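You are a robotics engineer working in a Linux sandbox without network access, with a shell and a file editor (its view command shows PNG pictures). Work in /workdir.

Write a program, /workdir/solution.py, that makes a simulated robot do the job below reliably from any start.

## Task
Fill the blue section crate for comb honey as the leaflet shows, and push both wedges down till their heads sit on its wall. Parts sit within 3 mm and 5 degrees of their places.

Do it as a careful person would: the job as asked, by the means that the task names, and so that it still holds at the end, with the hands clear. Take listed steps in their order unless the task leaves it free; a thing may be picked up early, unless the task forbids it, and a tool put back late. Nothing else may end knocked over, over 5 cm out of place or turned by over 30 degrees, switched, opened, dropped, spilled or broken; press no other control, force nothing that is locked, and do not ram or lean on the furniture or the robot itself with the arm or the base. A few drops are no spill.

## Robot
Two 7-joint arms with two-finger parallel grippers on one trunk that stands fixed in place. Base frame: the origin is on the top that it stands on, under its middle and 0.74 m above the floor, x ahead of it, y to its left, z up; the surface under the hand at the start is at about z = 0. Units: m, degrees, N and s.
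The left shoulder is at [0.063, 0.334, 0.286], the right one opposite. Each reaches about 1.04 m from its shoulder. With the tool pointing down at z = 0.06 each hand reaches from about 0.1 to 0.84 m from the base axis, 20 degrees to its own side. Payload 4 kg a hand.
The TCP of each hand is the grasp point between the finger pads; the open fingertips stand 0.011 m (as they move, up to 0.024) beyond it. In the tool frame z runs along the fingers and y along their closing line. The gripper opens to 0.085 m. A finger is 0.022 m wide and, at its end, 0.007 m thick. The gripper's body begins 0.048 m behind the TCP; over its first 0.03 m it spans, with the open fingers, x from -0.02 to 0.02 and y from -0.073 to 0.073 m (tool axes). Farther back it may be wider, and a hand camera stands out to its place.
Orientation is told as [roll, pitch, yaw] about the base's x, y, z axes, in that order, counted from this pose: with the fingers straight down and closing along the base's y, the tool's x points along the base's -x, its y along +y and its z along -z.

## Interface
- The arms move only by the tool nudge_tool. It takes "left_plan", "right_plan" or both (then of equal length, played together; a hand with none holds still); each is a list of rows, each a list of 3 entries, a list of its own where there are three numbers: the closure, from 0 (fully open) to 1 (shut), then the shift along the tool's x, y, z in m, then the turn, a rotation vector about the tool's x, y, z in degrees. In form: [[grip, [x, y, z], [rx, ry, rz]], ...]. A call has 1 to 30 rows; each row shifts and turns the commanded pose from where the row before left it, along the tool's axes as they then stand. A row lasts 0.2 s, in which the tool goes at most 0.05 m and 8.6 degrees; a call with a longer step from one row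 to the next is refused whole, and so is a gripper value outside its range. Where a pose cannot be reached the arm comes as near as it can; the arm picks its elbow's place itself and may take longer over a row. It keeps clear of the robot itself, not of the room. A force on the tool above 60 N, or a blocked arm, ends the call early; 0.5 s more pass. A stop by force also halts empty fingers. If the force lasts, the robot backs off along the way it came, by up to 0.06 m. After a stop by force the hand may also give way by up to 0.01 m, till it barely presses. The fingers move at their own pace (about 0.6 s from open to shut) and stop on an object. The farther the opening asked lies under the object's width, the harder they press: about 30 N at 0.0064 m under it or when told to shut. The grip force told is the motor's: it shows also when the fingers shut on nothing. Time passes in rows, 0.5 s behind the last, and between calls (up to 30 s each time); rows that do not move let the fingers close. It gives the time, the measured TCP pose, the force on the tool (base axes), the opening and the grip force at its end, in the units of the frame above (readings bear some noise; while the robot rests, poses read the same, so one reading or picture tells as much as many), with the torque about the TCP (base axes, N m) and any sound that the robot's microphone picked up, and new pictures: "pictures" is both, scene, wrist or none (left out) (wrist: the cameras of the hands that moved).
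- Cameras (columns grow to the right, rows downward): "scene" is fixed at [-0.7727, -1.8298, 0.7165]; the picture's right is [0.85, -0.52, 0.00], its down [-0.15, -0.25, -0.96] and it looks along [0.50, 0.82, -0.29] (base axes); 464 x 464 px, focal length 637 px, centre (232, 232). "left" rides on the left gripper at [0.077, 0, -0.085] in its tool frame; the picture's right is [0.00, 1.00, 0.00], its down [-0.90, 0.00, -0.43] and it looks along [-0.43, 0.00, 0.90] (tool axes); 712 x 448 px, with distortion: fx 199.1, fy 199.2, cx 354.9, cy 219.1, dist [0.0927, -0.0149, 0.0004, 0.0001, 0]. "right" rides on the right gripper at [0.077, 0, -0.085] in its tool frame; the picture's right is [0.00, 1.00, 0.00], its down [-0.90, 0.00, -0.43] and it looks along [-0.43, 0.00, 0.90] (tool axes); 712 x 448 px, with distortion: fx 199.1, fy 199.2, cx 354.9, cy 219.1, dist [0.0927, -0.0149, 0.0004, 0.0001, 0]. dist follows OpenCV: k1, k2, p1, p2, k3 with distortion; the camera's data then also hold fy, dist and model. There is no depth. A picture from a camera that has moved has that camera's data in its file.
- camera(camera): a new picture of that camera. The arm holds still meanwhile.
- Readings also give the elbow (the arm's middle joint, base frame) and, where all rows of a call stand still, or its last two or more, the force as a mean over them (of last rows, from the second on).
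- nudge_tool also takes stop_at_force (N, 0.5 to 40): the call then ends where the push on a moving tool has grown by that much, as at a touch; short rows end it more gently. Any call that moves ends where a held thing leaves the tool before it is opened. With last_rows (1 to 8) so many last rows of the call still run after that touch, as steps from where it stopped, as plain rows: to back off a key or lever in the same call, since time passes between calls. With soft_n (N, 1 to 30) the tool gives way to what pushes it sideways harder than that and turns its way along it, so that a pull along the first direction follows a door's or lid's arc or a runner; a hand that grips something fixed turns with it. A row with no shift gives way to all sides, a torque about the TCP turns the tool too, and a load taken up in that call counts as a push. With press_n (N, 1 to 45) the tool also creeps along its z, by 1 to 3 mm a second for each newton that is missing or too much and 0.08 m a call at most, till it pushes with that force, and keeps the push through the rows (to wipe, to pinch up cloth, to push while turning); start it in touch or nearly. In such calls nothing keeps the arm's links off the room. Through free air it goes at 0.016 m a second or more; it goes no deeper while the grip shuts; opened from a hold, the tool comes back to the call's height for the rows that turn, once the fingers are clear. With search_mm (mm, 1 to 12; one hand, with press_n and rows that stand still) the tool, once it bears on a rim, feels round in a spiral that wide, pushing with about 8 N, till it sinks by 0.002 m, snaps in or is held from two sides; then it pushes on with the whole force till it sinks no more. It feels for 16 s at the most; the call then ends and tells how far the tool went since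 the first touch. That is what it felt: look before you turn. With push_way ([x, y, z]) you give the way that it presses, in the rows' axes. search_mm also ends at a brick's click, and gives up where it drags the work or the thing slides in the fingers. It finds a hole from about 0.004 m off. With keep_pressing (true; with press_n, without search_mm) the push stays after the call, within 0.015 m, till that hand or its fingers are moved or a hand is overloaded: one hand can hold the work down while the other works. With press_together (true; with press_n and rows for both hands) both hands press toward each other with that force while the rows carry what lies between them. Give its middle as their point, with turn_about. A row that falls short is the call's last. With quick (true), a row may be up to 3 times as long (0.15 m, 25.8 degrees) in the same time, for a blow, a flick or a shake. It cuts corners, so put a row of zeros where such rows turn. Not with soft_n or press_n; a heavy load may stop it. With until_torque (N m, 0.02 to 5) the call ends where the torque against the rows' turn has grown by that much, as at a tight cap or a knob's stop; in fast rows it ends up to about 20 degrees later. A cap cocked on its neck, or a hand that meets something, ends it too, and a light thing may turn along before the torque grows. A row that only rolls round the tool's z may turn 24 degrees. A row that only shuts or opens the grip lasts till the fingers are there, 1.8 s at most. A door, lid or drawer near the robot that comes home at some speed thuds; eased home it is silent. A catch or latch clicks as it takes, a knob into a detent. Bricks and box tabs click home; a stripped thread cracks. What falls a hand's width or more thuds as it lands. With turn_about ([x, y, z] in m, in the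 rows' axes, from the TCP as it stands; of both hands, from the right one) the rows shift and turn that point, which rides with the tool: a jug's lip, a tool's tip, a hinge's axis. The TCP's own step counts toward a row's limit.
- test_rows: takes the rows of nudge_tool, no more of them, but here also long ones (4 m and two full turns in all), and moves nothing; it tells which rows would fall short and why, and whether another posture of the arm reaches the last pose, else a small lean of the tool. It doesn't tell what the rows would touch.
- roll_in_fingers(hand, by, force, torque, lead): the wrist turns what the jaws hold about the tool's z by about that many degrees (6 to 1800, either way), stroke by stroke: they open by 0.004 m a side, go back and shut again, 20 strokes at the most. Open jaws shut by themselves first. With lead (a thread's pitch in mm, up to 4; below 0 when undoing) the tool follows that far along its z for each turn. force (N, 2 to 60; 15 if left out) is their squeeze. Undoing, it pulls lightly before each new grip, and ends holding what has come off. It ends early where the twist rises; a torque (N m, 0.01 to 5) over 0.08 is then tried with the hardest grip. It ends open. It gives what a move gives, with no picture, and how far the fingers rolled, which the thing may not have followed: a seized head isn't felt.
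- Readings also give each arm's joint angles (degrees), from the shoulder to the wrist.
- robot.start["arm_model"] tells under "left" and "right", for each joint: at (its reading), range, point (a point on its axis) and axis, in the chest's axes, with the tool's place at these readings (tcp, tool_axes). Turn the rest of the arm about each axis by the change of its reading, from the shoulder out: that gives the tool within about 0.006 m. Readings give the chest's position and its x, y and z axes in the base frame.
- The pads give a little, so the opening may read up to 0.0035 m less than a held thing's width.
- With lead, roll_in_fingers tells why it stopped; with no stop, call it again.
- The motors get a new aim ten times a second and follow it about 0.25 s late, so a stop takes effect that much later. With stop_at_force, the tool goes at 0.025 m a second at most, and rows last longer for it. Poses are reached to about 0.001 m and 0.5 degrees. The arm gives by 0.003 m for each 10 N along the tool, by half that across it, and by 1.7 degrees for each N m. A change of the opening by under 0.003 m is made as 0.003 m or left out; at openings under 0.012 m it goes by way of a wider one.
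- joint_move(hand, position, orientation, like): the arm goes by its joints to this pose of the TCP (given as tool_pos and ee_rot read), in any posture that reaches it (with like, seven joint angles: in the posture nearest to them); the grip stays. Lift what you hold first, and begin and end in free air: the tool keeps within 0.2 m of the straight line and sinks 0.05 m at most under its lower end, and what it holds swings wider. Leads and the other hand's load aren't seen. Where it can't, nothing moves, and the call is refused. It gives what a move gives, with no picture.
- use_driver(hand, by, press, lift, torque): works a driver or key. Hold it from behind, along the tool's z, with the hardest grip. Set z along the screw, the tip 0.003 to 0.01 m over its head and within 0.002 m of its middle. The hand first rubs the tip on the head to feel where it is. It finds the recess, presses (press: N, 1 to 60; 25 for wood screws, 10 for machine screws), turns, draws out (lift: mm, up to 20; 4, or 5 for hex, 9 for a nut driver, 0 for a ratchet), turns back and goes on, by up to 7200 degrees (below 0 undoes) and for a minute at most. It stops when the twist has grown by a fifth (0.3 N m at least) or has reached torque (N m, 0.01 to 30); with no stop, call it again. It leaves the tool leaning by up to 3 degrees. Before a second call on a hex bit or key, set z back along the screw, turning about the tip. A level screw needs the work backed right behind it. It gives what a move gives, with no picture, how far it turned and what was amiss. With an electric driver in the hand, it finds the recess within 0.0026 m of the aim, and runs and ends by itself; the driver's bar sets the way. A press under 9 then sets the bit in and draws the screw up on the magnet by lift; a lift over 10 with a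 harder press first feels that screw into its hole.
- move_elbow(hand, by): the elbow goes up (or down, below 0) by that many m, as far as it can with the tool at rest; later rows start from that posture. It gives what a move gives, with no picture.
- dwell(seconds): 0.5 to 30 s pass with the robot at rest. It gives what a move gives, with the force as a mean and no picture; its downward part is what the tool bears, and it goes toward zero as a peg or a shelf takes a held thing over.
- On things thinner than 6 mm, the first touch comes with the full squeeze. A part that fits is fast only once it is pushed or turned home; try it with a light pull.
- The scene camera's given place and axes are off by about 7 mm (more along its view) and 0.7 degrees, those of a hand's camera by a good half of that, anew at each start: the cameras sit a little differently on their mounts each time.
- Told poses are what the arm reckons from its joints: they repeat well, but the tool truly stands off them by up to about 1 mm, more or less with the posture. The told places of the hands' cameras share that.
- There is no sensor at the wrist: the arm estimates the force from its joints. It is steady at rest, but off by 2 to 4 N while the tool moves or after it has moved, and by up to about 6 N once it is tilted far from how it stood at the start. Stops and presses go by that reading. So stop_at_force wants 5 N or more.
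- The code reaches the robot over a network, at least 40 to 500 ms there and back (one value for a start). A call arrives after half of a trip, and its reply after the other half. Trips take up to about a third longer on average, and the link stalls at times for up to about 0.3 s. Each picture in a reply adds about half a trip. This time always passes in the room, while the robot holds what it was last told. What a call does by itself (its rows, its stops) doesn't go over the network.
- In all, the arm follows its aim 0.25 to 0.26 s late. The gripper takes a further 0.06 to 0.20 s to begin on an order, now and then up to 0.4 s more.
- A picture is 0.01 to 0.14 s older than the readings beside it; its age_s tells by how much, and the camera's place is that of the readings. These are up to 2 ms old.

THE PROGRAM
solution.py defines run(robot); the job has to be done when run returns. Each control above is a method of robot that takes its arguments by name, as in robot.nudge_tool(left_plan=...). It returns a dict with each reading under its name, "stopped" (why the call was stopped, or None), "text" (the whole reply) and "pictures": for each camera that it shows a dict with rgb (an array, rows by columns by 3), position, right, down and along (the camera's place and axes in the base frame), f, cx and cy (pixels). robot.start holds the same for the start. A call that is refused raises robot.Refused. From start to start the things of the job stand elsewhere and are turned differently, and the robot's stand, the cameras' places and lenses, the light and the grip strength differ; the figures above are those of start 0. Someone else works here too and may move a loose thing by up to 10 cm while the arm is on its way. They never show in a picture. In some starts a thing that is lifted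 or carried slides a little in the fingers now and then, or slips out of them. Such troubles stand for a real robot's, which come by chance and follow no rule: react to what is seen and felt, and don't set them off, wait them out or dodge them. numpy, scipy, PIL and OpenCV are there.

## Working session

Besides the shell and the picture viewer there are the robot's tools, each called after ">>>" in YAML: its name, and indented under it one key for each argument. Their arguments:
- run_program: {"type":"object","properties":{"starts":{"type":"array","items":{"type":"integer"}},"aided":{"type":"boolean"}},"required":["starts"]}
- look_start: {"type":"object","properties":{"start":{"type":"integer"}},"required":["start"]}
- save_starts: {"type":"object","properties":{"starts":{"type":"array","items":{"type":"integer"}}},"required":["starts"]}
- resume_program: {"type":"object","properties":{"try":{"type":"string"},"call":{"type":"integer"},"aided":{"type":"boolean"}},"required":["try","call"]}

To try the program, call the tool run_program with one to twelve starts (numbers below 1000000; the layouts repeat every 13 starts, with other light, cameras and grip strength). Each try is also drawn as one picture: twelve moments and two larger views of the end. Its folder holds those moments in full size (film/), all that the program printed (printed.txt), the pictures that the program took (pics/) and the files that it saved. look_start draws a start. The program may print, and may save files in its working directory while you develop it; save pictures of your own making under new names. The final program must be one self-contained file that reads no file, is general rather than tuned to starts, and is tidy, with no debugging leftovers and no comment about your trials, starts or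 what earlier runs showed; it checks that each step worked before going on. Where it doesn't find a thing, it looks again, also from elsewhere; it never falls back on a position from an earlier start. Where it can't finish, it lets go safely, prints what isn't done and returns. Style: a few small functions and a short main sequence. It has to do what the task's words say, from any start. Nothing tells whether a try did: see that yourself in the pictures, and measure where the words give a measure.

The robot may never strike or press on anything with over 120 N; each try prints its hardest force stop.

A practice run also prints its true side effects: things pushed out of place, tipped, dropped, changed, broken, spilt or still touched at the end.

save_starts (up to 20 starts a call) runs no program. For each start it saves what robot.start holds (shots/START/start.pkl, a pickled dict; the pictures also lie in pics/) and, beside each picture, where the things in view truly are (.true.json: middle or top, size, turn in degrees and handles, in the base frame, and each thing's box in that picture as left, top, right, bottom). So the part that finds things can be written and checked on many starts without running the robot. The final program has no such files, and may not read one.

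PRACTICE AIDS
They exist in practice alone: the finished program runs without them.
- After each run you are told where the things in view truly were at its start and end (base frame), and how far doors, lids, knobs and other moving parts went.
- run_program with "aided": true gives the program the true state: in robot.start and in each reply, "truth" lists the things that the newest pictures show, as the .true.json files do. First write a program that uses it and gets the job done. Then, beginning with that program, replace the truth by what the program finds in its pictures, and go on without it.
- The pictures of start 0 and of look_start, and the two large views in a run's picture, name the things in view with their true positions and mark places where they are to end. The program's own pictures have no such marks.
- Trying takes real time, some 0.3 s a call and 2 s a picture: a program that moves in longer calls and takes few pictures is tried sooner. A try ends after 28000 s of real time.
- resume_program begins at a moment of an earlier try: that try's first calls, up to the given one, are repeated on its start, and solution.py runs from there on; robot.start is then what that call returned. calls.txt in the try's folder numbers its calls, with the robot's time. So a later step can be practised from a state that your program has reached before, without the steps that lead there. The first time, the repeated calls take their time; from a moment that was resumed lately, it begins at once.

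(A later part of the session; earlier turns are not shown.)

```bash
cd /workdir && cat src/a_geometry.py src/b_parts.py src/c_arms.py
```

```text
"""Fills the section crate as its leaflet shows: separator, back row, front row, follower, wedges."""
from dataclasses import dataclass
from functools import lru_cache
from itertools import islice, permutations, product

import cv2
import numpy as np
from scipy import ndimage
from scipy.spatial.transform import Rotation

MM = 0.001
HANDS = ("left", "right")
UP = np.array([0.0, 0.0, 1.0])
DOWN = np.diag([-1.0, 1.0, -1.0, 1.0])
inv = np.linalg.inv


class Trouble(Exception):
    """A step did not work."""


# ---------------------------------------------------------------- geometry

def pose(x=0.0, y=0.0, z=0.0, roll=0.0, pitch=0.0, yaw=0.0):
    T = np.eye(4)
    T[:3, :3] = Rotation.from_euler("xyz", [roll, pitch, yaw], degrees=True).as_matrix()
    T[:3, 3] = x, y, z
    return T


def twist(v):
    """The pose made of a shift v[:3] and a rotation vector v[3:]."""
    T = np.eye(4)
    T[:3, :3] = cv2.Rodrigues(np.array(v[3:], float))[0]
    T[:3, 3] = v[:3]
    return T


def between(A, B):
    """Shift and rotation vector from pose A to pose B, in A's axes."""
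    D = inv(A) @ B
    return np.r_[D[:3, 3], Rotation.from_matrix(D[:3, :3]).as_rotvec()]


def apart(A, B):
    """Distance and angle in degrees between two poses."""
    v = between(A, B)
    return np.array([norm(v[:3]), np.degrees(norm(v[3:]))])


def apply(T, points):
    return points @ np.swapaxes(T[..., :3, :3], -1, -2) + T[..., None, :3, 3]


def raised(T, height):
    return pose(z=height) @ T


def aligned(T, direction, pivot):
    """T, turned about a point till its axis that is nearest to the direction lies along it."""
    axes = np.c_[T[:3, :3], -T[:3, :3]]
    return pose(*pivot) @ twist(np.r_[0, 0, 0, np.cross(axes[:, (direction @ axes).argmax()], direction)]) @ pose(*-pivot) @ T


def norm(v):
    return np.linalg.norm(v, axis=-1)


def unit(v):
    return v / np.maximum(norm(v), 1e-12)[..., None]


def rod_distance(points, a, b, radius):
    along = b - a
    t = np.clip(((points - a) * along).sum(-1) / (along * along).sum(-1), 0, 1)
    return norm(points - a - t[..., None] * along) - radius


def block(x, y, z, top_x=None, top_y=None):
    """The corners of a box from three ranges in mm; its top may span other ranges than its foot."""
    levels = (z[0], x, y), (z[1], top_x or x, top_y or y)
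    return np.array([[a, b, c] for c, xs, ys in levels for a in xs for b in ys]) * MM


def mirrored(blocks, axis):
    return blocks + [b * (1 - 2 * np.eye(3)[axis]) for b in blocks]


class Solid:
    """A union of blocks."""

    def __init__(self, blocks):
        self.corners = np.array(blocks)
        a, b, c = (self.corners[:, i] for i in ([0, 4, 0, 2, 0, 1], [1, 5, 1, 3, 2, 3], [2, 6, 4, 6, 4, 5]))
        normals = unit(np.cross(b - a, c - a))
        self.normals = normals * np.sign((normals * (a - self.corners.mean(1, keepdims=True))).sum(-1))[..., None]
        self.offsets = (self.normals * a).sum(-1)
        self.low, self.high = self.corners.min((0, 1)), self.corners.max((0, 1))
        self.middle, self.radius = (self.low + self.high) / 2, norm(self.high - self.low) / 2

    def distance(self, points):
        """Distance of points from the nearest block's outermost face; below 0 inside."""
        return (np.tensordot(points, self.normals, (-1, -1)) - self.offsets).max(-1).min(-1)

    def blocks_way(self, eye, points):
        """Whether the straight way from the eye to each point leads through the solid."""
        outside, rate = self.normals @ eye - self.offsets, np.tensordot(points - eye, self.normals, (-1, -1))
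        cross = -outside / np.where(rate == 0, 1e-12, rate)
        return (np.where(rate < 0, cross, 0).max(-1).clip(0) < np.where(rate < 0, 1, cross).min(-1).clip(None, 1)).any(-1)

    @lru_cache
    def edges(self, step):
        """Points on the blocks' edges and the edges' directions."""
        points, directions = [], []
        for corners, i, bit in product(self.corners, range(8), (1, 2, 4)):
            if not i & bit:
                along = corners[i + bit] - corners[i]
                count = int(norm(along) / step) + 1
                points += [corners[i] + k * along for k in (np.arange(count) + 0.5) / count]
                directions += [unit(along)] * count
        return np.array(points), np.array(directions)

    @lru_cache
    def creases(self, step):
        """The edge points at which the solid's surface bends, with their directions."""
        points, directions = self.edges(step)
        u, v = (np.eye(3)[(np.abs(directions).argmax(1) + k) % 3] * 0.3 * MM for k in (1, 2))
        filled = sum(self.distance(points + a * u + b * v) < 0 for a, b in product((-1, 1), repeat=2))
        return points[filled % 2 == 1], directions[filled % 2 == 1]

    @lru_cache
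    def surface(self, step):
        """Points spread over the faces and corners."""
        points = []
        for c in self.corners:
            shares = [np.linspace(0, 1, int(norm(c[bit] - c[0]) / step) + 2) for bit in (4, 2, 1)]
            k = np.array([k for k in product(*shares) if 0 in k or 1 in k])
            points.append(np.einsum("ni,nj,nk->nijk", *np.stack([1 - k.T, k.T], -1)).reshape(-1, 8) @ c)
        points = np.vstack(points)
        return points[self.distance(points) > -0.1 * MM]

# ---------------------------------------------------------------- the parts
# Each has its origin in the middle of its foot, x along its length and z up.

BENCH_WIDTH, LEAFLET_FOOT, LEAFLET_HEIGHT = 0.70, 0.26, 0.27
SHAPES = {
    "crate": Solid(
        mirrored([block((-114, 114), (61.5, 66.5), (0, 75))], 1)
        + [block((-94, 94), y, (0, 5)) for y in ((-61.5, -36.3), (-27.4, 7.3), (16, 48.1), (57, 61.5))]
        + [block((-14.5, 14.5), (-61.5, 61.5), (0, 5))]
        + mirrored([block((109, 114), (-61.5, 9.1), (0, 75)), block((109, 114), (12.8, 61.5), (0, 75)),
                    block((109, 114), (9.1, 12.8), (0, 25)), block((94, 109), (-61.5, 61.5), (0, 5)),
                    block((46, 52), (-61.5, -56.5), (30, 75)), block((78, 84), (-61.5, -56.5), (30, 75))], 0)),
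    "section": Solid(
        [block((-54, 54), (-24, 24), z) for z in ((0, 3), (105, 108))] + [block((-51, 51), (-0.5, 0.5), (3, 105))]
        + mirrored([block((51, 54), (-24, 24), (3, 105))], 0)),
    "separator": Solid([block((-108, 108), (-1.5, 1.5), (0, 11.5)), block((-118, 118), (-1.5, 1.5), (11.5, 74))]),
    "follower": Solid([block((-108, 108), (-5, 5), (0, 85)), block((-30, 30), (-5, 5), (85, 135), top_x=(-24, 24))]),
    "wedge": Solid([block((-12, 12), (-2, 3), (0, 52), top_y=(-2, 10)), block((-12, 12), (-10, 10), (52, 82))]),
    "wedge rack": Solid([block((-65, 65), (-30, 30), (0, 10))] + mirrored([block((15, 55), (-15, 15), (10, 60))], 0)),
    "open pads": Solid(mirrored([block((-11, 11), (42.6, 49), (-26.4, 10))], 1)),
}


@dataclass(eq=False)
class Thing:
    kind: str
    pose: np.ndarray

    @property
    def shape(self):
        return SHAPES[self.kind]

# ---------------------------------------------------------------- the arms' shape and reach

SHOULDER = {"left": np.array([0.06, 0.33, 0.2857]), "right": np.array([0.06, -0.33, 0.2857])}
JOINT_SIGN = {"left": np.array([-1, 1, 1, 1, 1, 1, 1]), "right": np.array([1, 1, -1, 1, -1, 1, -1])}
UPPER_ARM, FOREARM, HAND_LENGTH, LINK_RADIUS = 0.4208, 0.3144, 0.3095, 0.047
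JOINT_RANGE = np.array([[-175, -126, -175, 2, -175, -117, -175], [175, 126, 175, 145, 175, 117, 175]])
FLANGE = np.diag([-1.0, -1.0, 1.0])
FULL_OPENING = 0.085
MAST = [((0, 0, 0), (0, 0, 0.03), 0.05), ((0.025, 0, 0.085), (-0.09, 0, 0.085), 0.033),
        ((-0.005, 0, 0.1), (-0.14, 0, 0.76), 0.022), ((-0.14, -0.03, 0.85), (-0.14, 0.03, 0.85), 0.07)]


def fingertip(opening):
    """How far the fingertips stand beyond the TCP."""
    return np.interp(opening, [0, 0.024, 0.048, 0.06, 0.085], [0.024, 0.0235, 0.021, 0.019, 0.0115])


@lru_cache
def fingers(opening):
    """Pads, knuckles, links and palm in the tool's axes."""
    w, t = opening / 2 / MM, fingertip(opening) / MM
    bend = np.interp(opening, [0, 0.06, 0.085], [-62, -80, -88])
    finger = [block((-11, 11), (w, w + 6.5), (t - 38, t)), block((-8, 8), (w + 6.5, w + 13), (t - 38, t - 5)),
              block((-14, 14), (w, w + 30), (t - 52, t - 39)),
              block((-14, 14), (50, 69), (bend - 7, t - 48), top_y=(w + 15, w + 31)),
              block((-19.5, 19.5), (6, 20), (-60, t - 38), top_y=(w, w + 13))]
    return Solid(mirrored(finger, 1) + [block((-20, 20), (-32, 32), (-80, -48)), block((-32, 32), (-42, 42), (-100, -72))])


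WRIST = Solid([block((-34, 34), (-34, 34), (-190, -100)), block((62, 104), (-16, 16), (-114, -66)),
               block((34, 86), (-46, 46), (-178, -150)), block((-62, -34), (-18, 18), (-122, -84))])


def hand_points(opening, step=0.02):
    return np.vstack([fingers(round(opening, 3)).surface(step), WRIST.surface(max(2 * step, 0.015))])


def turn(axis, angles):
    return Rotation.from_rotvec(np.outer(angles, np.eye(3)["xyz".index(axis)])).as_matrix()


def links(hand, joints):
    """Elbows, wrists and tool poses for rows of joint angles."""
    a = np.radians(np.atleast_2d(joints) * JOINT_SIGN[hand]).T
    R = turn("z", a[0]) @ turn("y", a[1])
    elbow = SHOULDER[hand] + UPPER_ARM * R[:, :, 2]
    R = R @ turn("z", a[2]) @ turn("y", a[3])
    wrist = elbow + FOREARM * R[:, :, 2]
    R = R @ turn("z", a[4]) @ turn("y", a[5]) @ turn("z", a[6]) @ FLANGE
    T = np.tile(np.eye(4), (len(R), 1, 1))
    T[:, :3, :3], T[:, :3, 3] = R, wrist + HAND_LENGTH * R[:, :, 2]
    return elbow, wrist, T


def posture(hand, tools, swivel=0.0):
    """Elbow-up joint angles for tool poses, NaN where they are out of reach."""
    tools = np.reshape(tools, (-1, 4, 4))
    reach = tools[:, :3, 3] - HAND_LENGTH * tools[:, :3, 2] - SHOULDER[hand]
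    length = norm(reach)[:, None]
    along = reach / length
    side = np.cross([0, 0, 1], along)
    side /= norm(side)[:, None]
    out = np.cos(np.radians(swivel)) * np.cross(along, side) + np.sin(np.radians(swivel)) * side
    cos = (UPPER_ARM ** 2 + length ** 2 - FOREARM ** 2) / (2 * UPPER_ARM * length)
    reached, cos = cos[:, 0] < 1, np.minimum(cos, 1)
    upper = cos * along + np.sqrt(1 - cos ** 2) * out
    lean = np.where((upper * along)[:, :2].sum(1) < 0, -1, 1)
    a1, a2 = np.arctan2(lean * upper[:, 1], lean * upper[:, 0]), lean * np.arccos(np.clip(upper[:, 2], -1, 1))
    R = turn("z", a1) @ turn("y", a2)
    fore = np.einsum("nji,nj->ni", R, reach - UPPER_ARM * upper)
    a3, a4 = np.arctan2(fore[:, 1], fore[:, 0]), np.arctan2(norm(fore[:, :2]), fore[:, 2])
    M = np.swapaxes(R @ turn("z", a3) @ turn("y", a4), 1, 2) @ tools[:, :3, :3] @ FLANGE
    a5, a6 = np.arctan2(M[:, 1, 2], M[:, 0, 2]), np.arccos(np.clip(M[:, 2, 2], -1, 1))
    joints = np.degrees(np.c_[a1, a2, a3, a4, a5, a6, np.arctan2(M[:, 2, 1], -M[:, 2, 0])]) * JOINT_SIGN[hand]
    return np.where(reached[:, None], joints, np.nan)


def joint_room(joints):
    """Degrees left to the nearest joint limit; a stretched elbow counts as one."""
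    room = np.minimum(joints - JOINT_RANGE[0], JOINT_RANGE[1] - joints)
    room[..., 3] = np.minimum(room[..., 3], (joints[..., 3] - 10) / 2)
    return np.nan_to_num(room.min(-1), nan=-90)


def arm_rods(hand, joints):
    (elbow,), (wrist,), (T,) = links(hand, joints)
    a, b, c, d, e = apply(T, np.array([[0, 0, -0.08], [0, 0.04, -0.05], [0, -0.04, -0.05], [0.08, 0, -0.09], [0.06, 0, -0.16]]))
    return [(SHOULDER[hand], elbow, LINK_RADIUS), (elbow, wrist, LINK_RADIUS), (wrist, a, LINK_RADIUS),
            (b, c, 0.06), (d, e, 0.04)]


def other(hand):
    return HANDS[hand == "left"]


@dataclass
class Room:
    """What an arm has to keep clear of."""
    wall: np.ndarray
    things: list
    other_arm: np.ndarray

    def robot_gap(self, hand, joints, points):
        """For each posture, the distance of arm, hand and load from the rest of the robot and the wall."""
        elbow, wrist, T = links(hand, joints)
        shoulder = SHOULDER[hand] + 0 * elbow
        k = np.linspace(0, 1, 7)[:, None, None]
        upper, fore, neck = (np.swapaxes(a + k * (b - a), 0, 1) for a, b in
                             ((shoulder + 0.3 * (elbow - shoulder), elbow), (elbow, wrist), (wrist, wrist + 0.13 * T[:, :3, 2])))
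        cloud = np.concatenate([upper, fore, neck, apply(T, points)], 1)
        radius = np.where(np.arange(cloud.shape[1]) < 21, LINK_RADIUS, 0)
        foot = np.array([1, 1, 0])
        gap = self.wall[2] - cloud[..., :2] @ self.wall[:2]
        far = SHOULDER[other(hand)]
        for a, b, r in MAST + arm_rods(other(hand), self.other_arm) + [(far * foot, far, LINK_RADIUS + 0.005)]:
            gap = np.minimum(gap, rod_distance(cloud, np.array(a), np.array(b), r))
        own = np.minimum(rod_distance(cloud[:, 14:], SHOULDER[hand] * foot, SHOULDER[hand], LINK_RADIUS + 0.005),
                         rod_distance(cloud[:, 14:], shoulder[:, None], elbow[:, None], LINK_RADIUS))
        gap[:, 14:] = np.minimum(gap[:, 14:], own)
        return (gap - radius).min(1)

    def thing_gap(self, tools, points):
        """For each tool pose, the distance of points that ride on it from the bench and what stands there."""
        cloud = apply(np.reshape(tools, (-1, 4, 4)), points)
        before_leaflets = self.wall[2] - LEAFLET_FOOT - cloud[..., :2] @ self.wall[:2]
        gap = np.maximum(cloud[..., 2] - LEAFLET_HEIGHT, 0.81 * before_leaflets + 0.59 * cloud[..., 2])
        gap = np.minimum(gap + 0.02 * (cloud[..., 2] < 0.14), cloud[..., 2]).min(1)
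        for thing in self.things:
            local = apply(inv(thing.pose), cloud)
            near = (np.maximum(thing.shape.low - local, local - thing.shape.high) < 0.04).all(-1)
            distance = np.ones(near.shape)
            distance[near] = thing.shape.distance(local[near])
            gap = np.minimum(gap, distance.min(1))
        return gap
```

```bash
cd /workdir && cat src/d_pictures.py src/e_fitting.py src/ea_finding.py
```

```text
# ---------------------------------------------------------------- pictures

def ramp(x, low, high):
    return np.clip((x - low) / (high - low), 0, 1)


def colour_maps(rgb):
    """How much each pixel looks like each material, from 0 to 1."""
    r, g, b = np.log(cv2.GaussianBlur(rgb, (0, 0), 0.7) + 6).transpose(2, 0, 1)
    u, v, light = r - g, b - g, np.maximum(r, g)
    lit = ramp(np.maximum(light, b), 3.2, 3.6)
    bench = ramp(u, 0.04, 0) * ramp(u, -0.36, -0.28) * ramp(v, -0.03, -0.08) * ramp(v, -0.42, -0.34) * lit
    maps = {"bench": bench * ramp(light, 5.45, 5.35),
            "wood": ramp(u, 0.12, 0.2) * ramp(u, 0.5, 0.42) * ramp(v, -0.3, -0.42) * lit,
            "floor": ramp(u, 0.05, 0.1) * ramp(u, 0.34, 0.28) * ramp(v, -0.32, -0.26) * ramp(light, 5.2, 5.0) * lit,
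            "blue": ramp(u, -0.1, -0.25) * ramp(v, 0.08, 0.22),
            "pale": ramp(light, 5.05, 5.35) * ramp(u, -0.14, -0.08) * ramp(u, 0.24, 0.16) * ramp(v, -0.45, -0.35),
            "green": ramp(u, -0.1, -0.25) * ramp(v, -0.36, -0.48),
            "orange": ramp(u, 0.36, 0.48) * ramp(v, -0.25, -0.38),
            "brown": ramp(u, 0.18, 0.26) * ramp(v, -0.25, -0.36)}
    return maps


class Lens:
    """A camera's projection."""

    def __init__(self, picture):
        self.focal = np.array([picture["f"], picture.get("fy", picture["f"])])
        self.centre = np.array([picture["cx"], picture["cy"]]) - 0.5
        self.distortion = np.array(picture.get("dist", np.zeros(5)), float)
        self.size = picture["rgb"].shape[1::-1]
        coarse = np.stack(np.meshgrid(*(np.arange(1.5, n, 4) for n in self.size)), -1)
        flat = cv2.undistortPoints(((coarse - self.centre) / self.focal).reshape(-1, 1, 2), np.eye(3), self.distortion)
        self.rays = unit(np.dstack([flat.reshape(coarse.shape), np.ones(coarse.shape[:2])]))

    def pixels(self, local):
        """Pixels of points given in the camera's axes; far off the picture where they are not in front."""
        x, y = np.moveaxis(local[..., :2] / np.maximum(local[..., 2:], 1e-4), -1, 0)
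        k1, k2, p1, p2 = self.distortion[:4]
        r = x * x + y * y
        gain = 1 + k1 * r + k2 * r * r
        bent = np.stack([x * gain + 2 * p1 * x * y + p2 * (r + 2 * x * x), y * gain + 2 * p2 * x * y + p1 * (r + 2 * y * y)], -1)
        return np.where((r < 4.5)[..., None], bent * self.focal + self.centre, -1000)


def told_frame(picture):
    frame = np.eye(4)
    frame[:3] = np.array([picture[k] for k in ("right", "down", "along", "position")]).T
    frame[:3, :3] = Rotation.from_matrix(frame[:3, :3]).as_matrix()
    return frame


class Camera:
    """A camera and where it sits: in its hand's tool axes, or in the room."""

    def __init__(self, picture, carrier):
        self.lens, self.mount = Lens(picture), inv(carrier) @ told_frame(picture)


class View:
    """A picture, where it was taken from, and which of its pixels the robot doesn't cover."""

    def __init__(self, camera, rgb, carrier, rods=(), hands=()):
        self.camera, self.lens, self.carrier = camera, camera.lens, carrier
        self.rgb = rgb.astype(np.float32)
        self.maps = colour_maps(self.rgb)
        rays = self.lens.rays.reshape(-1, 3)
        covered = np.zeros(len(rays), bool)
        for shape, tool in hands:
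            frame = inv(tool) @ self.frame
            covered |= shape.blocks_way(frame[:3, 3], apply(frame, 2 * rays))
        for a, b, radius in rods:
            balls = apply(inv(self.frame), np.linspace(a, b, int(2 * norm(np.subtract(a, b)) / radius) + 2))
            along = (rays @ balls.T).clip(0)
            covered |= (norm(balls) ** 2 - along ** 2 < radius ** 2).any(1)
        free = cv2.erode((~covered).reshape(self.lens.rays.shape[:2]).astype(np.float32), np.ones((3, 3)))
        self.free = cv2.resize(free, self.lens.size)

    @property
    def frame(self):
        return self.carrier @ self.camera.mount

    def project(self, points):
        return self.lens.pixels(apply(inv(self.frame), points))


def sample(image, pixels):
    """Picture values at a two-dimensional array of pixels; 0 outside."""
    return cv2.remap(image, pixels.astype(np.float32), None, cv2.INTER_LINEAR)


def plane(z, step, centre=(0.3, 0.0), half=(0.7, 1.1)):
    x, y = (np.arange(c - h, c + h, step) for c, h in zip(centre, half))
    return np.stack(np.broadcast_arrays(x[:, None], y[None, :], z), -1)


def find_wall(views):
    """The wall behind the bench, as its outward normal (x, y) and its distance from the origin."""
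    grid = plane(0.0, 0.012)
    seen = {name: np.max([sample(v.maps[name], v.project(grid)) for v in views], 0) > 0.7 for name in ("bench", "wood", "floor")}
    bench = ndimage.binary_opening(seen["bench"], np.ones((2, 2)))
    cells = [grid[mask][:, :2] for mask in (bench, seen["wood"] & ~bench, seen["floor"] & ~bench)]
    in_room = np.array([v.frame[:2, 3] for v in views] + [s[:2] for s in SHOULDER.values()])
    bins, width, wide, narrow = np.arange(-1.6, 1.6, 0.005), round(BENCH_WIDTH / 0.005), 40, 6
    front = np.arange(wide, len(bins) - width - wide)
    back, best = front + width, []
    for angle in np.radians(np.arange(0, 360, 1.0)):
        normal = np.array([np.cos(angle), np.sin(angle)])
        b, w, f = (np.r_[0, np.cumsum(np.histogram(c @ normal, bins)[0])] for c in cells)
        edge = b - w - f
        sharp = sum(s * (edge[i + narrow] - 2 * edge[i] + edge[i - narrow]) for s, i in ((1, front), (-1, back)))
        sides = w[back + wide] - w[back] + f[front] - f[front - wide] - f[back + wide] + f[back]
        score = (2 * (b[back] - b[front]) + 4 * sharp + sides) * (bins[back] > (in_room @ normal).max() + 0.05)
        best.append((score.max(), *normal, bins[back[score.argmax()]]))
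    return np.array(max(best)[1:])

# ---------------------------------------------------------------- fitting shapes to pictures

def slack(x, y, z, roll, pitch, yaw):
    """How far a pose is likely to be off, from mm and degrees."""
    return np.r_[np.array([x, y, z]) * MM, np.radians([roll, pitch, yaw])]


STANDING, LEANING, FIXED = slack(20, 20, 1, 0.2, 0.2, 10), slack(3, 3, 3, 3, 3, 3), slack(*[0.001] * 6)
RAW_MOUNT, TURNED_MOUNT = slack(4, 4, 4, 0.4, 0.4, 0.4), slack(0.2, 0.2, 0.2, 0.4, 0.4, 0.4)
KNOWN_MOUNT, OTHER_ARM = slack(0.2, 0.2, 0.2, 0.12, 0.12, 0.12), slack(0.8, 0.8, 0.8, 0.15, 0.15, 0.15)
BLURS = (5, 2.5, 1.3, 0.8)


def in_sight(view, points, things):
    """Which of the points the view shows, with these things about."""
    eye = view.frame[:3, 3]
    shown = sample(view.free, view.project(points)[None])[0] > 0.99
    points = points + 0.6 * MM * unit(eye - points)
    for thing in things:
        inward = inv(thing.pose)
        near = shown & (rod_distance(apply(thing.pose, thing.shape.middle[None]), eye, points, thing.shape.radius) < 0)
        shown[near] = ~thing.shape.blocks_way(apply(inward, eye[None])[0], apply(inward, points[near]))
    return shown


class Trace:
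    """The picture's edges across a thing's own, and how the thing's move there as it or the camera moves."""

    def __init__(self, view, thing, things, reach):
        self.view, self.thing = view, thing
        to_camera = inv(view.frame) @ thing.pose
        distance = norm(apply(to_camera, thing.shape.middle[None])[0])
        points, directions = thing.shape.creases(0.003 if distance < 1.3 * view.lens.focal[0] * MM else 0.006)
        shown = in_sight(view, apply(thing.pose, points), things)
        self.points, self.directions = points[shown], directions[shown]
        self.count = len(self.points)
        if not self.count:
            return
        local = apply(to_camera, self.points)
        self.pixels = view.lens.pixels(local)
        flow = np.stack([view.lens.pixels(local + 1e-5 * axis) - self.pixels for axis in np.eye(3)], -1) / 1e-5
        along = np.einsum("nij,nj->ni", flow, self.directions @ to_camera[:3, :3].T)
        self.weight = np.minimum(norm(along) * 0.002, 1)
        along = unit(along)
        self.across = along[:, ::-1] * (1, -1)
        rate = np.einsum("ni,nij->nj", self.across, flow)
        own, carried = rate @ to_camera[:3, :3], -rate @ view.camera.mount[:3, :3].T
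        self.rates = np.c_[own, np.cross(self.points, own), carried, np.cross(apply(view.camera.mount, local), carried)]
        steps = np.arange(-reach - 1, reach + 1.1, 0.5)
        line = self.pixels[:, None] + steps[:, None] * self.across[:, None]
        strip = np.mean([sample(view.rgb, line + k * along[:, None]) for k in (-2, -1, 0, 1, 2)], 0)
        change = norm(strip[:, 2:] - strip[:, :-2])
        before, here, after = change[:, :-2], change[:, 1:-1], change[:, 2:]
        contrast = here / (norm(strip[:, 2:-2]) + 60)
        self.strength = ((here > before) & (here >= after)) * ramp(contrast, 0.015, 0.08)
        self.offsets = steps[2:-2] + 0.25 * (after - before) / np.maximum(2 * here - before - after, 1e-6)

    def pull(self, motion, blur):
        """For each point, how far across its edge seems to lie, and how surely."""
        fits = self.strength * np.exp(-0.5 * ((self.offsets - (self.rates @ motion)[:, None]) / blur) ** 2)
        total = fits.sum(1)
        return (fits * self.offsets).sum(1) / (total + 1e-9), total / (total + 0.15) * self.weight


def fit(views, slacks, others=(), mount_slack=KNOWN_MOUNT, blurs=BLURS):
    """Moves the things in slacks, and the cameras on their mounts, till their edges lie on those in the views."""
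    things, cameras = list(slacks), list(dict.fromkeys(view.camera for view in views))
    stiffness = np.concatenate([*slacks.values(), *[mount_slack] * len(cameras)]) ** -2
    moved = np.zeros(len(stiffness))
    for blur in blurs:
        traces = [Trace(view, thing, [*things, *others], round(2.5 * blur) + 1) for view in views for thing in things]
        traces = [t for t in traces if t.count]
        columns = [np.r_[6 * things.index(t.thing) + np.arange(6), 6 * (len(things) + cameras.index(t.view.camera)) + np.arange(6)]
                   for t in traces]
        motion = 0 * moved
        for share in np.linspace(1, 0.6, 8):
            matrix, push = np.diag(stiffness), -stiffness * moved
            for trace, own in zip(traces, columns):
                offset, sure = trace.pull(motion[own], blur * share)
                weighted = trace.rates.T * sure / (0.6 + blur * share) ** 2
                matrix[np.ix_(own, own)] += weighted @ trace.rates
                push[own] += weighted @ offset
            motion = np.linalg.solve(matrix, push)
        moved += motion
        steps = [twist(v) for v in motion.reshape(-1, 6)]
        for thing, step in zip(things, steps):
            thing.pose = thing.pose @ step
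        for camera, step in zip(cameras, steps[len(things):]):
            camera.mount = step @ camera.mount


def support(views, thing, others):
    """The share of a thing's edges in view that the pictures show, and how many points tell so."""
    traces = [Trace(view, thing, [thing, *others], 2) for view in views]
    found, count = (sum(values) for values in zip((0, 0), *[(t.pull(np.zeros(12), 0.5)[1].sum(), t.weight.sum()) for t in traces if t.count]))
    return found / (count + 5), count


def examine(views, slacks, others, mount_slack=KNOWN_MOUNT, blurs=BLURS):
    """Fits the things and tells each one's support. The cameras' mounts stay as they were."""
    mounts = {view.camera: view.camera.mount for view in views}
    fit(views, slacks, others, mount_slack, blurs)
    shares = [support(views, thing, [t for t in (*slacks, *others) if t is not thing])[0] for thing in slacks]
    for camera, mount in mounts.items():
        camera.mount = mount
    return shares


def calibrate(camera, views):
    """Corrects where a hand's camera sits, by the open fingers' pads in its pictures."""
    view = View(camera, np.mean([v.rgb for v in views if v.camera is camera], 0), np.eye(4))
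    pads, told, tried = Thing("open pads", np.eye(4)), camera.mount, []
    for shift in product((-0.004, 0, 0.004), repeat=3):
        camera.mount = pose(*shift) @ told
        fit([view], {pads: FIXED}, (), RAW_MOUNT, (8, *BLURS))
        tried.append((support([view], pads, ())[0], camera.mount))
    camera.mount = max(tried, key=lambda entry: entry[0])[1]

# ---------------------------------------------------------------- finding things

GRID, SEEN = 0.004, 0.5
# The material a thing is told by, the height of its foot, and the height above that at which it shows best.
SIGNS = {"crate": ("blue", 0, 0.05), "section": ("pale", 0, 0.107), "separator": ("orange", 0.01, 0.06),
         "follower": ("green", 0.01, 0.07), "wedge": ("orange", 0.01, 0.078), "wedge rack": ("brown", 0, 0.008)}


def slice_map(views, material, grid):
    """How much the views agree that there is this material at each point of the grid."""
    seen, total = 0, 0.2
    for view in views:
        pixels = view.project(grid)
        weight = sample(view.free, pixels) * np.minimum(1, view.lens.focal[0] * 2 * MM / norm(grid - view.frame[:3, 3])) ** 2
        seen, total = seen + weight * sample(view.maps[material], pixels), total + weight
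    return (seen / total).astype(np.float32)


def candidates(views, kind, wall, centre, radius):
    """Poses at which the colours suggest a thing of this kind, the likeliest first."""
    material, foot, height = SIGNS[kind]
    shape = SHAPES[kind]
    grid = plane(foot + height, GRID, centre, (radius + 0.13,) * 2)
    evidence = slice_map(views, material, grid)
    reach = GRID * (int(shape.high[0] / GRID) + 14.5)
    scores, yaws = [], np.arange(0, 180, 5)
    for yaw in yaws:
        distance = shape.distance(apply(pose(yaw=-yaw), plane(height, GRID, (GRID / 2,) * 2, (reach,) * 2)) * (1, 1, 0) + (0, 0, height))
        inside, around = ramp(distance, GRID, 0), ramp(distance, 0.006, 0.012) * (distance < 0.03)
        scores.append(cv2.filter2D(evidence, -1, inside / inside.sum() - 0.7 * around / around.sum()))
    depth = wall[2] - grid[..., :2] @ wall[:2]
    best = np.max(scores, 0) * (depth > LEAFLET_FOOT - 0.08) * (depth < BENCH_WIDTH + 0.03) * (norm(grid[..., :2] - centre) < radius)
    peaks = np.argwhere((best == ndimage.maximum_filter(best, 9)) & (best > 0.05))
    for i, j in sorted(peaks, key=lambda cell: -best[tuple(cell)]):
        yield pose(*grid[i, j, :2], foot, yaw=yaws[np.argmax([s[i, j] for s in scores])])


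def find(views, kind, count, others, wall, centre, radius, mount_slack=KNOWN_MOUNT):
    """Up to so many more things of this kind round a centre, whose edges the views show."""
    tried = []
    for guess in islice(candidates(views, kind, wall, centre, radius), count + 3 + sum(t.kind == kind for t in others)):
        for flip in (0, 180) if kind == "crate" else (0,):
            thing = Thing(kind, guess @ pose(yaw=flip))
            if not any(t.kind == kind and apart(t.pose, guess)[0] < 0.03 for t in others):
                tried.append((*examine(views, {thing: STANDING}, others, mount_slack), thing))
    found = []
    for share, thing in sorted(tried, key=lambda entry: -entry[0]):
        if share > SEEN and not any(t.kind == kind and apart(t.pose, thing.pose)[0] < 0.03 for t in [*others, *found]):
            found.append(thing)
    return found[:count]


def wedges_in(rack, views, others):
    """The wedges that stand in the rack. Their heads sit off its middle, away from the side that overhangs."""
    wedges = [Thing("wedge", rack.pose @ pose(x, 0, 0.01)) for x in (-0.035, 0.035)]
    shares = examine(views, {rack: STANDING, **dict.fromkeys(wedges, STANDING)}, others)
    wedges = [wedge for wedge, share in zip(wedges, shares[1:]) if share > SEEN]
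    if sum(between(rack.pose, wedge.pose)[1] for wedge in wedges) < 0:
        for wedge in wedges:
            wedge.pose = wedge.pose @ pose(yaw=180)
    return wedges
```

```bash
cd /workdir && cat src/f_robot.py src/g_planning.py
```

```text
# ---------------------------------------------------------------- moving and looking

ROW_LIMIT = np.array([0.046, 8.0])
ELBOW_PLAY = 0.09


def straight(corners, step):
    """Poses along straight lines between the corners, a row apart."""
    poses = []
    for a, b in zip(corners, corners[1:]):
        count = int((apart(a, b) / (step, min(ROW_LIMIT[1], 400 * step))).max()) + 1
        poses += [a @ twist(between(a, b) * (i + 1) / count) for i in range(count)]
    return poses


class Arm:
    """One arm: its readings, the pose it was last told, and what it holds."""

    def __init__(self, robot, hand):
        self.robot, self.hand = robot, hand
        self.read(robot.start)
        self.aim, self.closure, self.load = self.tool, 0.0, None
        self.camera = Camera(robot.start["pictures"][hand], self.tool)
        self.free = View(self.camera, robot.start["pictures"][hand]["rgb"], self.tool, hands=[(fingers(FULL_OPENING), self.tool)]).free

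    def read(self, reply):
        position, angles, joints, self.opening, self.squeeze, force = (
            reply[f"{self.hand}_{name}"] for name in
            ("tool_pos", "ee_rot", "joint angles", "gripper_width", "finger_force", "ft_force"))
        self.tool, self.joints, self.force = pose(*position, *angles) @ DOWN, np.array(joints), np.array(force)

    def points(self):
        """Points on the hand and on its load, in the tool's axes."""
        load = [apply(self.load.pose, self.load.shape.edges(0.015)[0])] if self.load else []
        return np.vstack([hand_points(self.opening)] + load)

    def held(self):
        """The load where it is in the room."""
        return Thing(self.load.kind, self.tool @ self.load.pose)

    def plan(self, poses):
        steps = [between(a, b) for a, b in zip([self.aim, *poses], poses)]
        return {f"{self.hand}_plan": [[self.closure, v[:3].tolist(), np.degrees(v[3:]).tolist()] for v in steps]}

    def reaches(self, poses):
        some = poses[::-(len(poses) // 30 + 1)][::-1]
        return "fall short" not in self.robot.test_rows(**self.plan(some))["text"]

    def follow(self, poses, **stops):
        """Moves through the poses, a row each. Tells whether a touch ended the move."""
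        for i in range(0, len(poses), 30):
            reply = self.robot.nudge_tool(pictures="none", **self.plan(poses[i:i + 30]), **stops)
            self.read(reply)
            self.aim = poses[i:i + 30][-1]
            if reply["stopped"] or (apart(self.aim, self.tool) > (0.012, 4)).any():
                self.aim = self.tool
                if not (stops and reply["stopped"]):
                    raise Trouble(f"the {self.hand} arm stopped short: {reply['stopped']}")
                return True
        return False

    def move(self, goal):
        self.follow(straight([self.aim, goal], ROW_LIMIT[0]))

    def feel(self, goals, step=0.005, force=10):
        """Moves slowly through the goals, allowing for how far the arm is off its aim. Tells whether it met nothing."""
        allowance = inv(self.tool) @ self.aim
        return not self.follow(straight([self.aim, *(goal @ allowance for goal in goals)], step), stop_at_force=force)

    def grip(self, opening):
        self.closure = float(np.clip(1 - opening / FULL_OPENING, 0, 1))
        self.follow([self.aim])

    def swing(self, joints):
        """Goes by the joints."""
        goal = links(self.hand, joints)[2][0]
        angles = Rotation.from_matrix((goal @ DOWN)[:3, :3]).as_euler("xyz", degrees=True)
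        try:
            reply = self.robot.joint_move(hand=self.hand, position=goal[:3, 3].tolist(), orientation=angles.tolist(), like=joints.tolist())
        except self.robot.Refused as refusal:
            raise Trouble(f"the {self.hand} arm can't get there: {refusal}")
        self.read(reply)
        self.aim = self.tool
        if reply["stopped"]:
            raise Trouble(f"the {self.hand} arm stopped short: {reply['stopped']}")


def joint_line(corners, step):
    pieces = [np.linspace(a, b, int(np.abs(b - a).max() / step) + 2)[1:] for a, b in zip(corners, corners[1:])]
    return np.vstack(pieces)


def detours(hand, start, goal):
    """Postures to try on the way between two postures: those above the ends, then random ones with the hand down."""
    ends = links(hand, np.array([start, goal]))[2]
    for height in (0.04, 0.08, 0.12, 0.18):
        yield from posture(hand, raised(ends, height))
    random = np.random.default_rng(0)
    for spread in np.linspace(0.3, 2, 600):
        tool = links(hand, start + random.random() * (goal - start))[2][0]
        shift, turned = spread * random.normal((0, 0, 0.04), 0.06), spread * random.normal(0, (0.15, 0.15, 0.6))
        yield posture(hand, pose(*shift) @ tool @ twist(np.r_[0, 0, 0, turned]), spread * random.normal(0, 8))[0]


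def route(room, hand, start, goal, points):
    """Postures from start to goal between which the arm and its load keep clear. Two trees grow till they meet."""
    def gaps(joints):
        yield joint_room(joints).min()
        yield room.thing_gap(links(hand, joints)[2], points).min()
        yield room.robot_gap(hand, joints, points).min()

    def clear(a, b):
        return all(gap >= need for step in (15, 2.5) for gap, need in zip(gaps(joint_line([a, b], step)), needed))

    def grown(tree, target):
        for branch in sorted(tree, key=lambda branch: norm(branch[-1] - target) + 20 * len(branch))[:3]:
            if clear(branch[-1], target):
                tree.append([*branch, target])
                return tree[-1]

    needed = np.minimum((3, 0.025, 0.025), np.array(list(gaps(np.array([start, goal])))) - (1, 0.002, 0.002))
    if clear(start, goal):
        return [start, goal]
    trees = [[start]], [[goal]]
    for via in detours(hand, start, goal):
        if np.isfinite(via).all() and clear(via, via):
            there, back = (grown(tree, via) for tree in trees)
            if there and back:
                corners = there + back[-2::-1]
                for i in range(len(corners) - 2, 0, -1):
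                    if clear(corners[i - 1], corners[i + 1]):
                        del corners[i]
                return corners
    raise Trouble(f"no free way for the {hand} arm")


def as_rows(start, poses):
    """The fewest of the closely spaced poses that still make rows of allowed length."""
    kept = [start]
    for here, after in zip(poses, poses[1:]):
        if (apart(kept[-1], after) > ROW_LIMIT).any():
            kept.append(here)
    return kept[1:] + [poses[-1]]


@lru_cache(None)
def lookout(hand, azimuth, radius, tilt, height, yaw=180):
    """A tool pose out from the shoulder that looks down; at the usual yaw the camera is on the far side."""
    side = 1 if hand == "left" else -1
    return pose(*SHOULDER[hand][:2], yaw=side * azimuth) @ pose(radius, 0, height, pitch=-tilt) @ pose(yaw=yaw) @ DOWN


class Cell:
    """The robot and what it knows of the bench."""

    def __init__(self, robot):
        self.robot = robot
        self.arms = {hand: Arm(robot, hand) for hand in HANDS}
        self.scene_camera = Camera(robot.start["pictures"]["scene"], np.eye(4))
        self.things, self.packed = [], []
        self.views = [self.view(name, picture) for name, picture in robot.start["pictures"].items()]
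        self.wall, self.rest = find_wall(self.views), {}

    def view(self, name, picture):
        rods, hands = list(MAST), [(fingers(round(arm.opening, 3)), arm.tool) for arm in self.arms.values()]
        for hand, arm in self.arms.items():
            rods += [(SHOULDER[hand] * (1, 1, 0), SHOULDER[hand], LINK_RADIUS)] + arm_rods(hand, arm.joints)[:2 if hand == name else 3]
        if name == "scene":
            return View(self.scene_camera, picture["rgb"], np.eye(4), [r for r in rods if r[0][2] < 0.8], hands)
        return View(self.arms[name].camera, picture["rgb"], self.arms[name].tool, rods, hands)

    def look(self, *arms):
        reply = self.robot.dwell(seconds=0.5)
        for arm in arms:
            arm.read(reply)
        return [self.view(arm.hand, self.robot.camera(camera=arm.hand)["pictures"][arm.hand]) for arm in arms]

    def room(self, hand, parked=False, more=()):
        """What is in a hand's way now, or once the other arm is parked."""
        arm = self.arms[other(hand)]
        things = [*self.things, *more] + ([arm.held()] if arm.load else [])
        return Room(self.wall, things, self.rest[arm.hand] if parked else arm.joints)

    @property
    def crate(self):
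        return next(thing for thing in self.things if thing.kind == "crate")

    def travel(self, arm, goal):
        """Takes the arm through free air to a posture."""
        corners = route(self.room(arm.hand), arm.hand, arm.joints, goal, arm.points())
        elbows, _, tools = links(arm.hand, joint_line(corners, 0.5))
        poses = as_rows(arm.aim, tools)
        if (self.wall[2] - elbows[:, :2] @ self.wall[:2]).min() > ELBOW_PLAY + LINK_RADIUS and arm.reaches(poses):
            arm.follow(poses)
            astray = norm(links(arm.hand, arm.joints)[0] - elbows[-1]) > ELBOW_PLAY or abs(arm.joints[6] - goal[6]) > 40
            corners = [goal, goal] if astray else []
        for joints in corners[1:]:
            arm.swing(joints)

    def clear_postures(self, hand, tools):
        """Those of the tool poses that an empty hand can take with room to spare, as postures."""
        room, points, joints = self.room(hand), hand_points(FULL_OPENING), posture(hand, tools)
        joints = joints[joint_room(joints) > 5]
        return joints[(room.robot_gap(hand, joints, points) > 0.03) & (room.thing_gap(links(hand, joints)[2], points) > 0.04)]

    def park(self, arm):
        """Takes an arm out of the other one's way."""
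        self.rest[arm.hand] = arm.joints
        for joints in self.clear_postures(arm.hand, [lookout(arm.hand, a, 0.3, 0, 0.34) for a in (90, 75, 60, 45, 30, 105, 120, 15, 0)])[:1]:
            self.rest[arm.hand] = joints
            if apart(links(arm.hand, joints)[2][0], arm.tool)[0] > 0.03:
                self.travel(arm, joints)

    def lookouts(self, centre, radius, count, hands=HANDS):
        """Postures, by hand, from which the cameras best see the bench round a centre."""
        cells = plane(0.08, radius / 8, centre, (radius, radius)).reshape(-1, 3)
        depth = self.wall[2] - cells[:, :2] @ self.wall[:2]
        cells = cells[(norm(cells[:, :2] - centre) < radius) & (depth > LEAFLET_FOOT - 0.05) & (depth < BENCH_WIDTH)]
        options = []
        for hand in hands:
            arm = self.arms[hand]
            tools = [lookout(hand, a, r, t, 0.28) for a, r, t in product(range(-120, 151, 30), (0.3, 0.45), (0, 20))]
            for joints in self.clear_postures(hand, tools):
                local = apply(inv(links(hand, joints)[2][0] @ arm.camera.mount), cells)
                worth = sample(arm.free, arm.camera.lens.pixels(local)[None])[0] * np.minimum(1, (0.35 / norm(local)) ** 2)
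                options.append([hand, joints, worth])
        chosen, seen = {hand: [] for hand in hands}, 0
        for _ in range(min(count, len(options))):
            best = int(np.argmax([np.sqrt(seen + worth + 0.05).sum() for _, _, worth in options]))
            hand, joints, worth = options.pop(best)
            chosen[hand].append(joints)
            seen = seen + worth
            for option in options:
                if option[0] == hand and abs(option[1][0] - joints[0]) < 5:
                    option[2] = option[2] / 2
        return chosen

    def survey(self, centre, radius, count, hands=HANDS):
        """New views of the bench round a centre."""
        views = []
        for hand, postures in self.lookouts(centre, radius, count, hands).items():
            arm = self.arms[hand]
            for joints in sorted(postures, key=lambda joints: abs(joints[0] - arm.joints[0])):
                self.travel(arm, joints)
                views += self.look(arm)
            if len(hands) > 1:
                self.park(arm)
        return views

    def side_posts(self, arm, target, facing, rooms):
        """Postures from which an arm's camera sees a face at the target, the best first."""
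        ranges = range(-135, 166, 15), np.arange(0.2, 0.95, 0.1), (0, 25, 50, 70), (0.2, 0.3), (0, 90, 180, 270)
        tools = np.array([lookout(arm.hand, *values) for values in product(*ranges)])
        joints, frames = posture(arm.hand, tools), tools @ arm.camera.mount
        sight = frames[:, :3, 3] - target
        distance, spread = norm(sight), target + 0.07 * np.vstack([np.eye(3), -np.eye(3)])
        free = sample(arm.free, arm.camera.lens.pixels(apply(inv(frames), spread))).mean(1)
        worth = free ** 3 * np.abs(unit(sight) @ facing) / np.maximum(distance, 0.25) * (joint_room(joints) > 8)
        worth = np.nan_to_num(worth * (1 - np.abs(joints - arm.joints).max(1) / 1200))
        for i in np.argsort(-worth)[:(worth > 0.5).sum()]:
            ray = apply(inv(tools[i]), target + np.linspace(0.1, distance[i], 25)[:, None] * unit(sight[i]))
            if all(room.robot_gap(arm.hand, joints[i], points)[0] > gap and room.thing_gap(tools[i], points)[0] > gap
                   for room in rooms for points, gap in ((arm.points(), 0.045), (ray, 0.015))):
                yield joints[i]

# ---------------------------------------------------------------- planning

def at(x, y, z, roll=0.0, pitch=0.0):
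    return pose(x * MM, y * MM, z * MM, roll, pitch)


@dataclass(eq=False)
class Place:
    """Where a part belongs, in the crate's axes: x along it, -y towards the wall with the ribs."""
    name: str
    kind: str
    pose: np.ndarray
    part: Thing = None

    def way(self, side, beside):
        """The part's poses on its way in, in legs, from above the crate to where it is let go.

        Each tight gap is entered one side at a time: the part is set lightly against that side before it passes the other.
        A board dips the end at which it is held, a section uses the separator and its neighbour."""
        x, y, z = self.pose[:3, 3] / MM
        away, against, dip = -3 * side, 1.6 * side, 3 * side
        if self.kind == "separator":
            return [[at(0, y, 110)], [at(0, y, 81)], [at(0, y, 58), at(away, y, 38, pitch=dip)],
                    [at(away, y, 24, pitch=dip), at(against, y, 24, pitch=dip), at(against, y, 18)], [at(0, y, z + 0.3)]]
        if self.kind == "follower":
            return [[at(away, y - 4, 130)], [at(away, y - 4, 86, pitch=dip)],
                    [at(away, y - 4, 74.5, pitch=dip), at(against, y - 4, 74.5, pitch=dip), at(against, y - 4, 67)],
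                    [at(0, y - 3, 9)], [at(0, y + 0.4, z + 0.5)]]
        if self.kind == "wedge":
            return [[at(x, y + 3.3, 120)], [at(x, y + 3.3, 88)], [at(x, y + 3.3, 79)], [at(x, y + 2.2, 66), at(x, y + 0.6, z + 29)]]
        clear, down, last = x + np.sign(x) * np.array((3, -1.2, -0.3) if beside else (-3.5, -3.5, 0.5))
        if y > 0:
            return [[at(clear, y + 3, 125)], [at(clear, y + 3, 83)], [at(down, y - 1.4, 81), at(down, y - 1.4, 68)],
                    [at((down + x) / 2, y - 0.3, 10)], [at(last, y - 0.3, z + 0.3)]]
        # The front row leans outward, which leaves room for a finger between the rows.
        legs = [[(clear, 118)], [(clear, 78)], [(down, 76), (down, 63)], [((down + x) / 2, 5)], [(last, 0)]]
        return [[at(u, y, z + 3.6, roll=8) @ at(0, 0, up) for u, up in leg] for leg in legs]

    def tools(self, grasp, beside=False):
        """The tool's poses on that way, for a tool pose in the place's axes."""
        return [[T @ grasp for T in leg] for leg in self.way(1 if grasp[0, 3] > 0 else -1, beside)]


def leaflet_steps():
    """The places, in groups that are filled one after the other."""
    return [[Place("the separator", "separator", at(0, 11, 13.5))],
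            [Place("a section of the back row", "section", at(x, 37, 5)) for x in (-54.5, 54.5)],
            [Place("a section of the front row", "section", at(x, -15, 5)) for x in (-54.5, 54.5)],
            [Place("the follower", "follower", at(0, -44, 5))],
            [Place("a wedge", "wedge", at(x, -59.5, 23)) for x in (-65, 65)]]


@dataclass(eq=False)
class Grasp:
    """The tool's pose in a part's axes."""
    pose: np.ndarray
    width: float
    effort: float


# For each kind: the turn from its y to the closing line, its width there, and where along its top it can be taken.
HOLDS = {"section": [(0, 0.048, (0, 0.025, -0.025, 0.042, -0.042))], "separator": [(0, 0.003, (0, 0.06, -0.06, 0.085, -0.085))],
         "follower": [(0, 0.01, (0,))], "wedge": [(90, 0.024, (0,)), (0, 0.02, (0,))]}
LIFT, GAPE, RELEASE = 0.11, 0.011, 0.005


@lru_cache
def grasps(kind):
    found = []
    for turned, width, offsets in HOLDS[kind]:
        for offset, tilt, side in product(offsets, range(-70, 71, 10), (0, 180)):
            tips = SHAPES[kind].high[2] - 0.018 + 0.011 * abs(np.sin(np.radians(tilt)))
            T = pose(yaw=turned) @ pose(offset, 0, tips, pitch=tilt) @ pose(yaw=side) @ DOWN @ pose(z=-fingertip(width))
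            camera_below = max(0, -T[2, 0])
            found.append(Grasp(T, width, abs(tilt) / 10 + abs(offset) / 0.025 + 4 * camera_below))
    return sorted(found, key=lambda grasp: grasp.effort)


def passage(room, hand, tools, opening):
    """How awkward it is for a hand to pass these tool poses, and the posture to begin in."""
    options = [(np.inf, None)]
    for swivel in (0, 20, -20, 40, -40):
        joints = posture(hand, tools, swivel)
        play = joint_room(joints).min()
        if play > 4 and np.ptp(joints, axis=0).max() < 90 and abs(swivel) / 10 < options[-1][0]:
            gap = room.robot_gap(hand, joints, hand_points(opening)).min()
            if gap > 0.022:
                options.append((abs(swivel) / 10 + 5 * ramp(gap, 0.06, 0.022) + 3 * ramp(play, 15, 4), joints[0]))
    effort, joints = min(options, key=lambda option: option[0])
    gap = -1 if joints is None else room.thing_gap(tools, hand_points(opening, 0.005)).min()
    return (effort + 3 * ramp(gap, 0.005, 0.001), joints) if gap > 0.001 else (np.inf, None)


@dataclass
class Plan:
    effort: float
    part: Thing = None
    place: Place = None
    hand: str = None
    grasp: Grasp = None
    flip: np.ndarray = None
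    over_part: np.ndarray = None
    over_place: np.ndarray = None


def plan_next(cell, steps):
    """How to bring the next part in, chosen so that the others of its kind can still reach their places."""
    group = next(group for group in steps if not all(place.part for place in group))
    kind = group[0].kind
    empty = [place for places in steps for place in places if place.kind == kind and not place.part]
    parts = [thing for thing in cell.things if thing.kind == kind and thing not in cell.packed]
    earlier = [Thing(kind, cell.crate.pose @ place.pose) for place in group if not place.part]

    @lru_cache(None)
    def fetch(part, grasp, hand):
        tools = np.array([raised(part.pose @ grasp.pose, height) for height in (LIFT, 0.025, 0)])
        return passage(cell.room(hand, parked=True), hand, tools, grasp.width + GAPE)

    @lru_cache(None)
    def bring(place, grasp, hand, flip):
        room = cell.room(hand, parked=True, more=[] if place in group else earlier)
        tools = cell.crate.pose @ np.array([leg[0] for leg in place.tools(pose(yaw=flip) @ grasp.pose)[:-1]] + place.tools(pose(yaw=flip) @ grasp.pose)[-1])
        return passage(room, hand, tools, grasp.width + RELEASE)

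    @lru_cache(None)
    def pair(part, place):
        best = Plan(100, part, place)
        for grasp, hand, flip in product(grasps(kind), HANDS, (0,) if kind == "wedge" else (0, 180)):
            if grasp.effort < best.effort and grasp.effort + fetch(part, grasp, hand)[0] < best.effort:
                (first, over_part), (second, over_place) = fetch(part, grasp, hand), bring(place, grasp, hand, flip)
                swing = 0 if over_place is None else np.abs(over_part - over_place).max() / 120
                plan = Plan(grasp.effort + first + second + swing, part, place, hand, grasp, pose(yaw=flip), over_part, over_place)
                best = min(best, plan, key=lambda plan: plan.effort)
        return best

    orders = [[pair(part, place) for part, place in zip(order, empty)] for order in permutations(parts)]
    for order in sorted(orders, key=lambda order: sum(plan.effort for plan in order)):
        for plan in sorted(order, key=lambda plan: -plan.effort):
            if plan.hand and plan.place in group:
                return plan
    raise Trouble(f"no arm can bring {group[0].name} in")


def plan_press(cell, wedge):
    """The hand, its posture above a wedge, and the tool pose at which shut fingertips meet the wedge's top."""
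    best = np.inf, None, None, None
    for hand, yaw, tilt in product(HANDS, range(0, 360, 30), (0, 15, -15, 30, -30)):
        lean = pose(yaw=yaw) @ pose(pitch=tilt) @ DOWN @ pose(z=-fingertip(0))
        tool = cell.crate.pose @ wedge.pose @ pose(z=SHAPES["wedge"].high[2] + 0.011 * abs(np.sin(np.radians(tilt)))) @ lean
        if abs(tilt) / 5 < best[0]:
            room = cell.room(hand, parked=True)
            room.things.remove(wedge.part)
            effort, joints = passage(room, hand, np.array([raised(tool, height) for height in (0.08, 0.02, 0)]), 0)
            if joints is not None:
                effort += abs(tilt) / 5 + np.abs(joints - cell.arms[hand].joints).max() / 120
                best = min(best, (effort, hand, joints, inv(cell.crate.pose) @ tool), key=lambda option: option[0])
    if not best[1]:
        raise Trouble("no arm can press a wedge")
    return best[1:]
```

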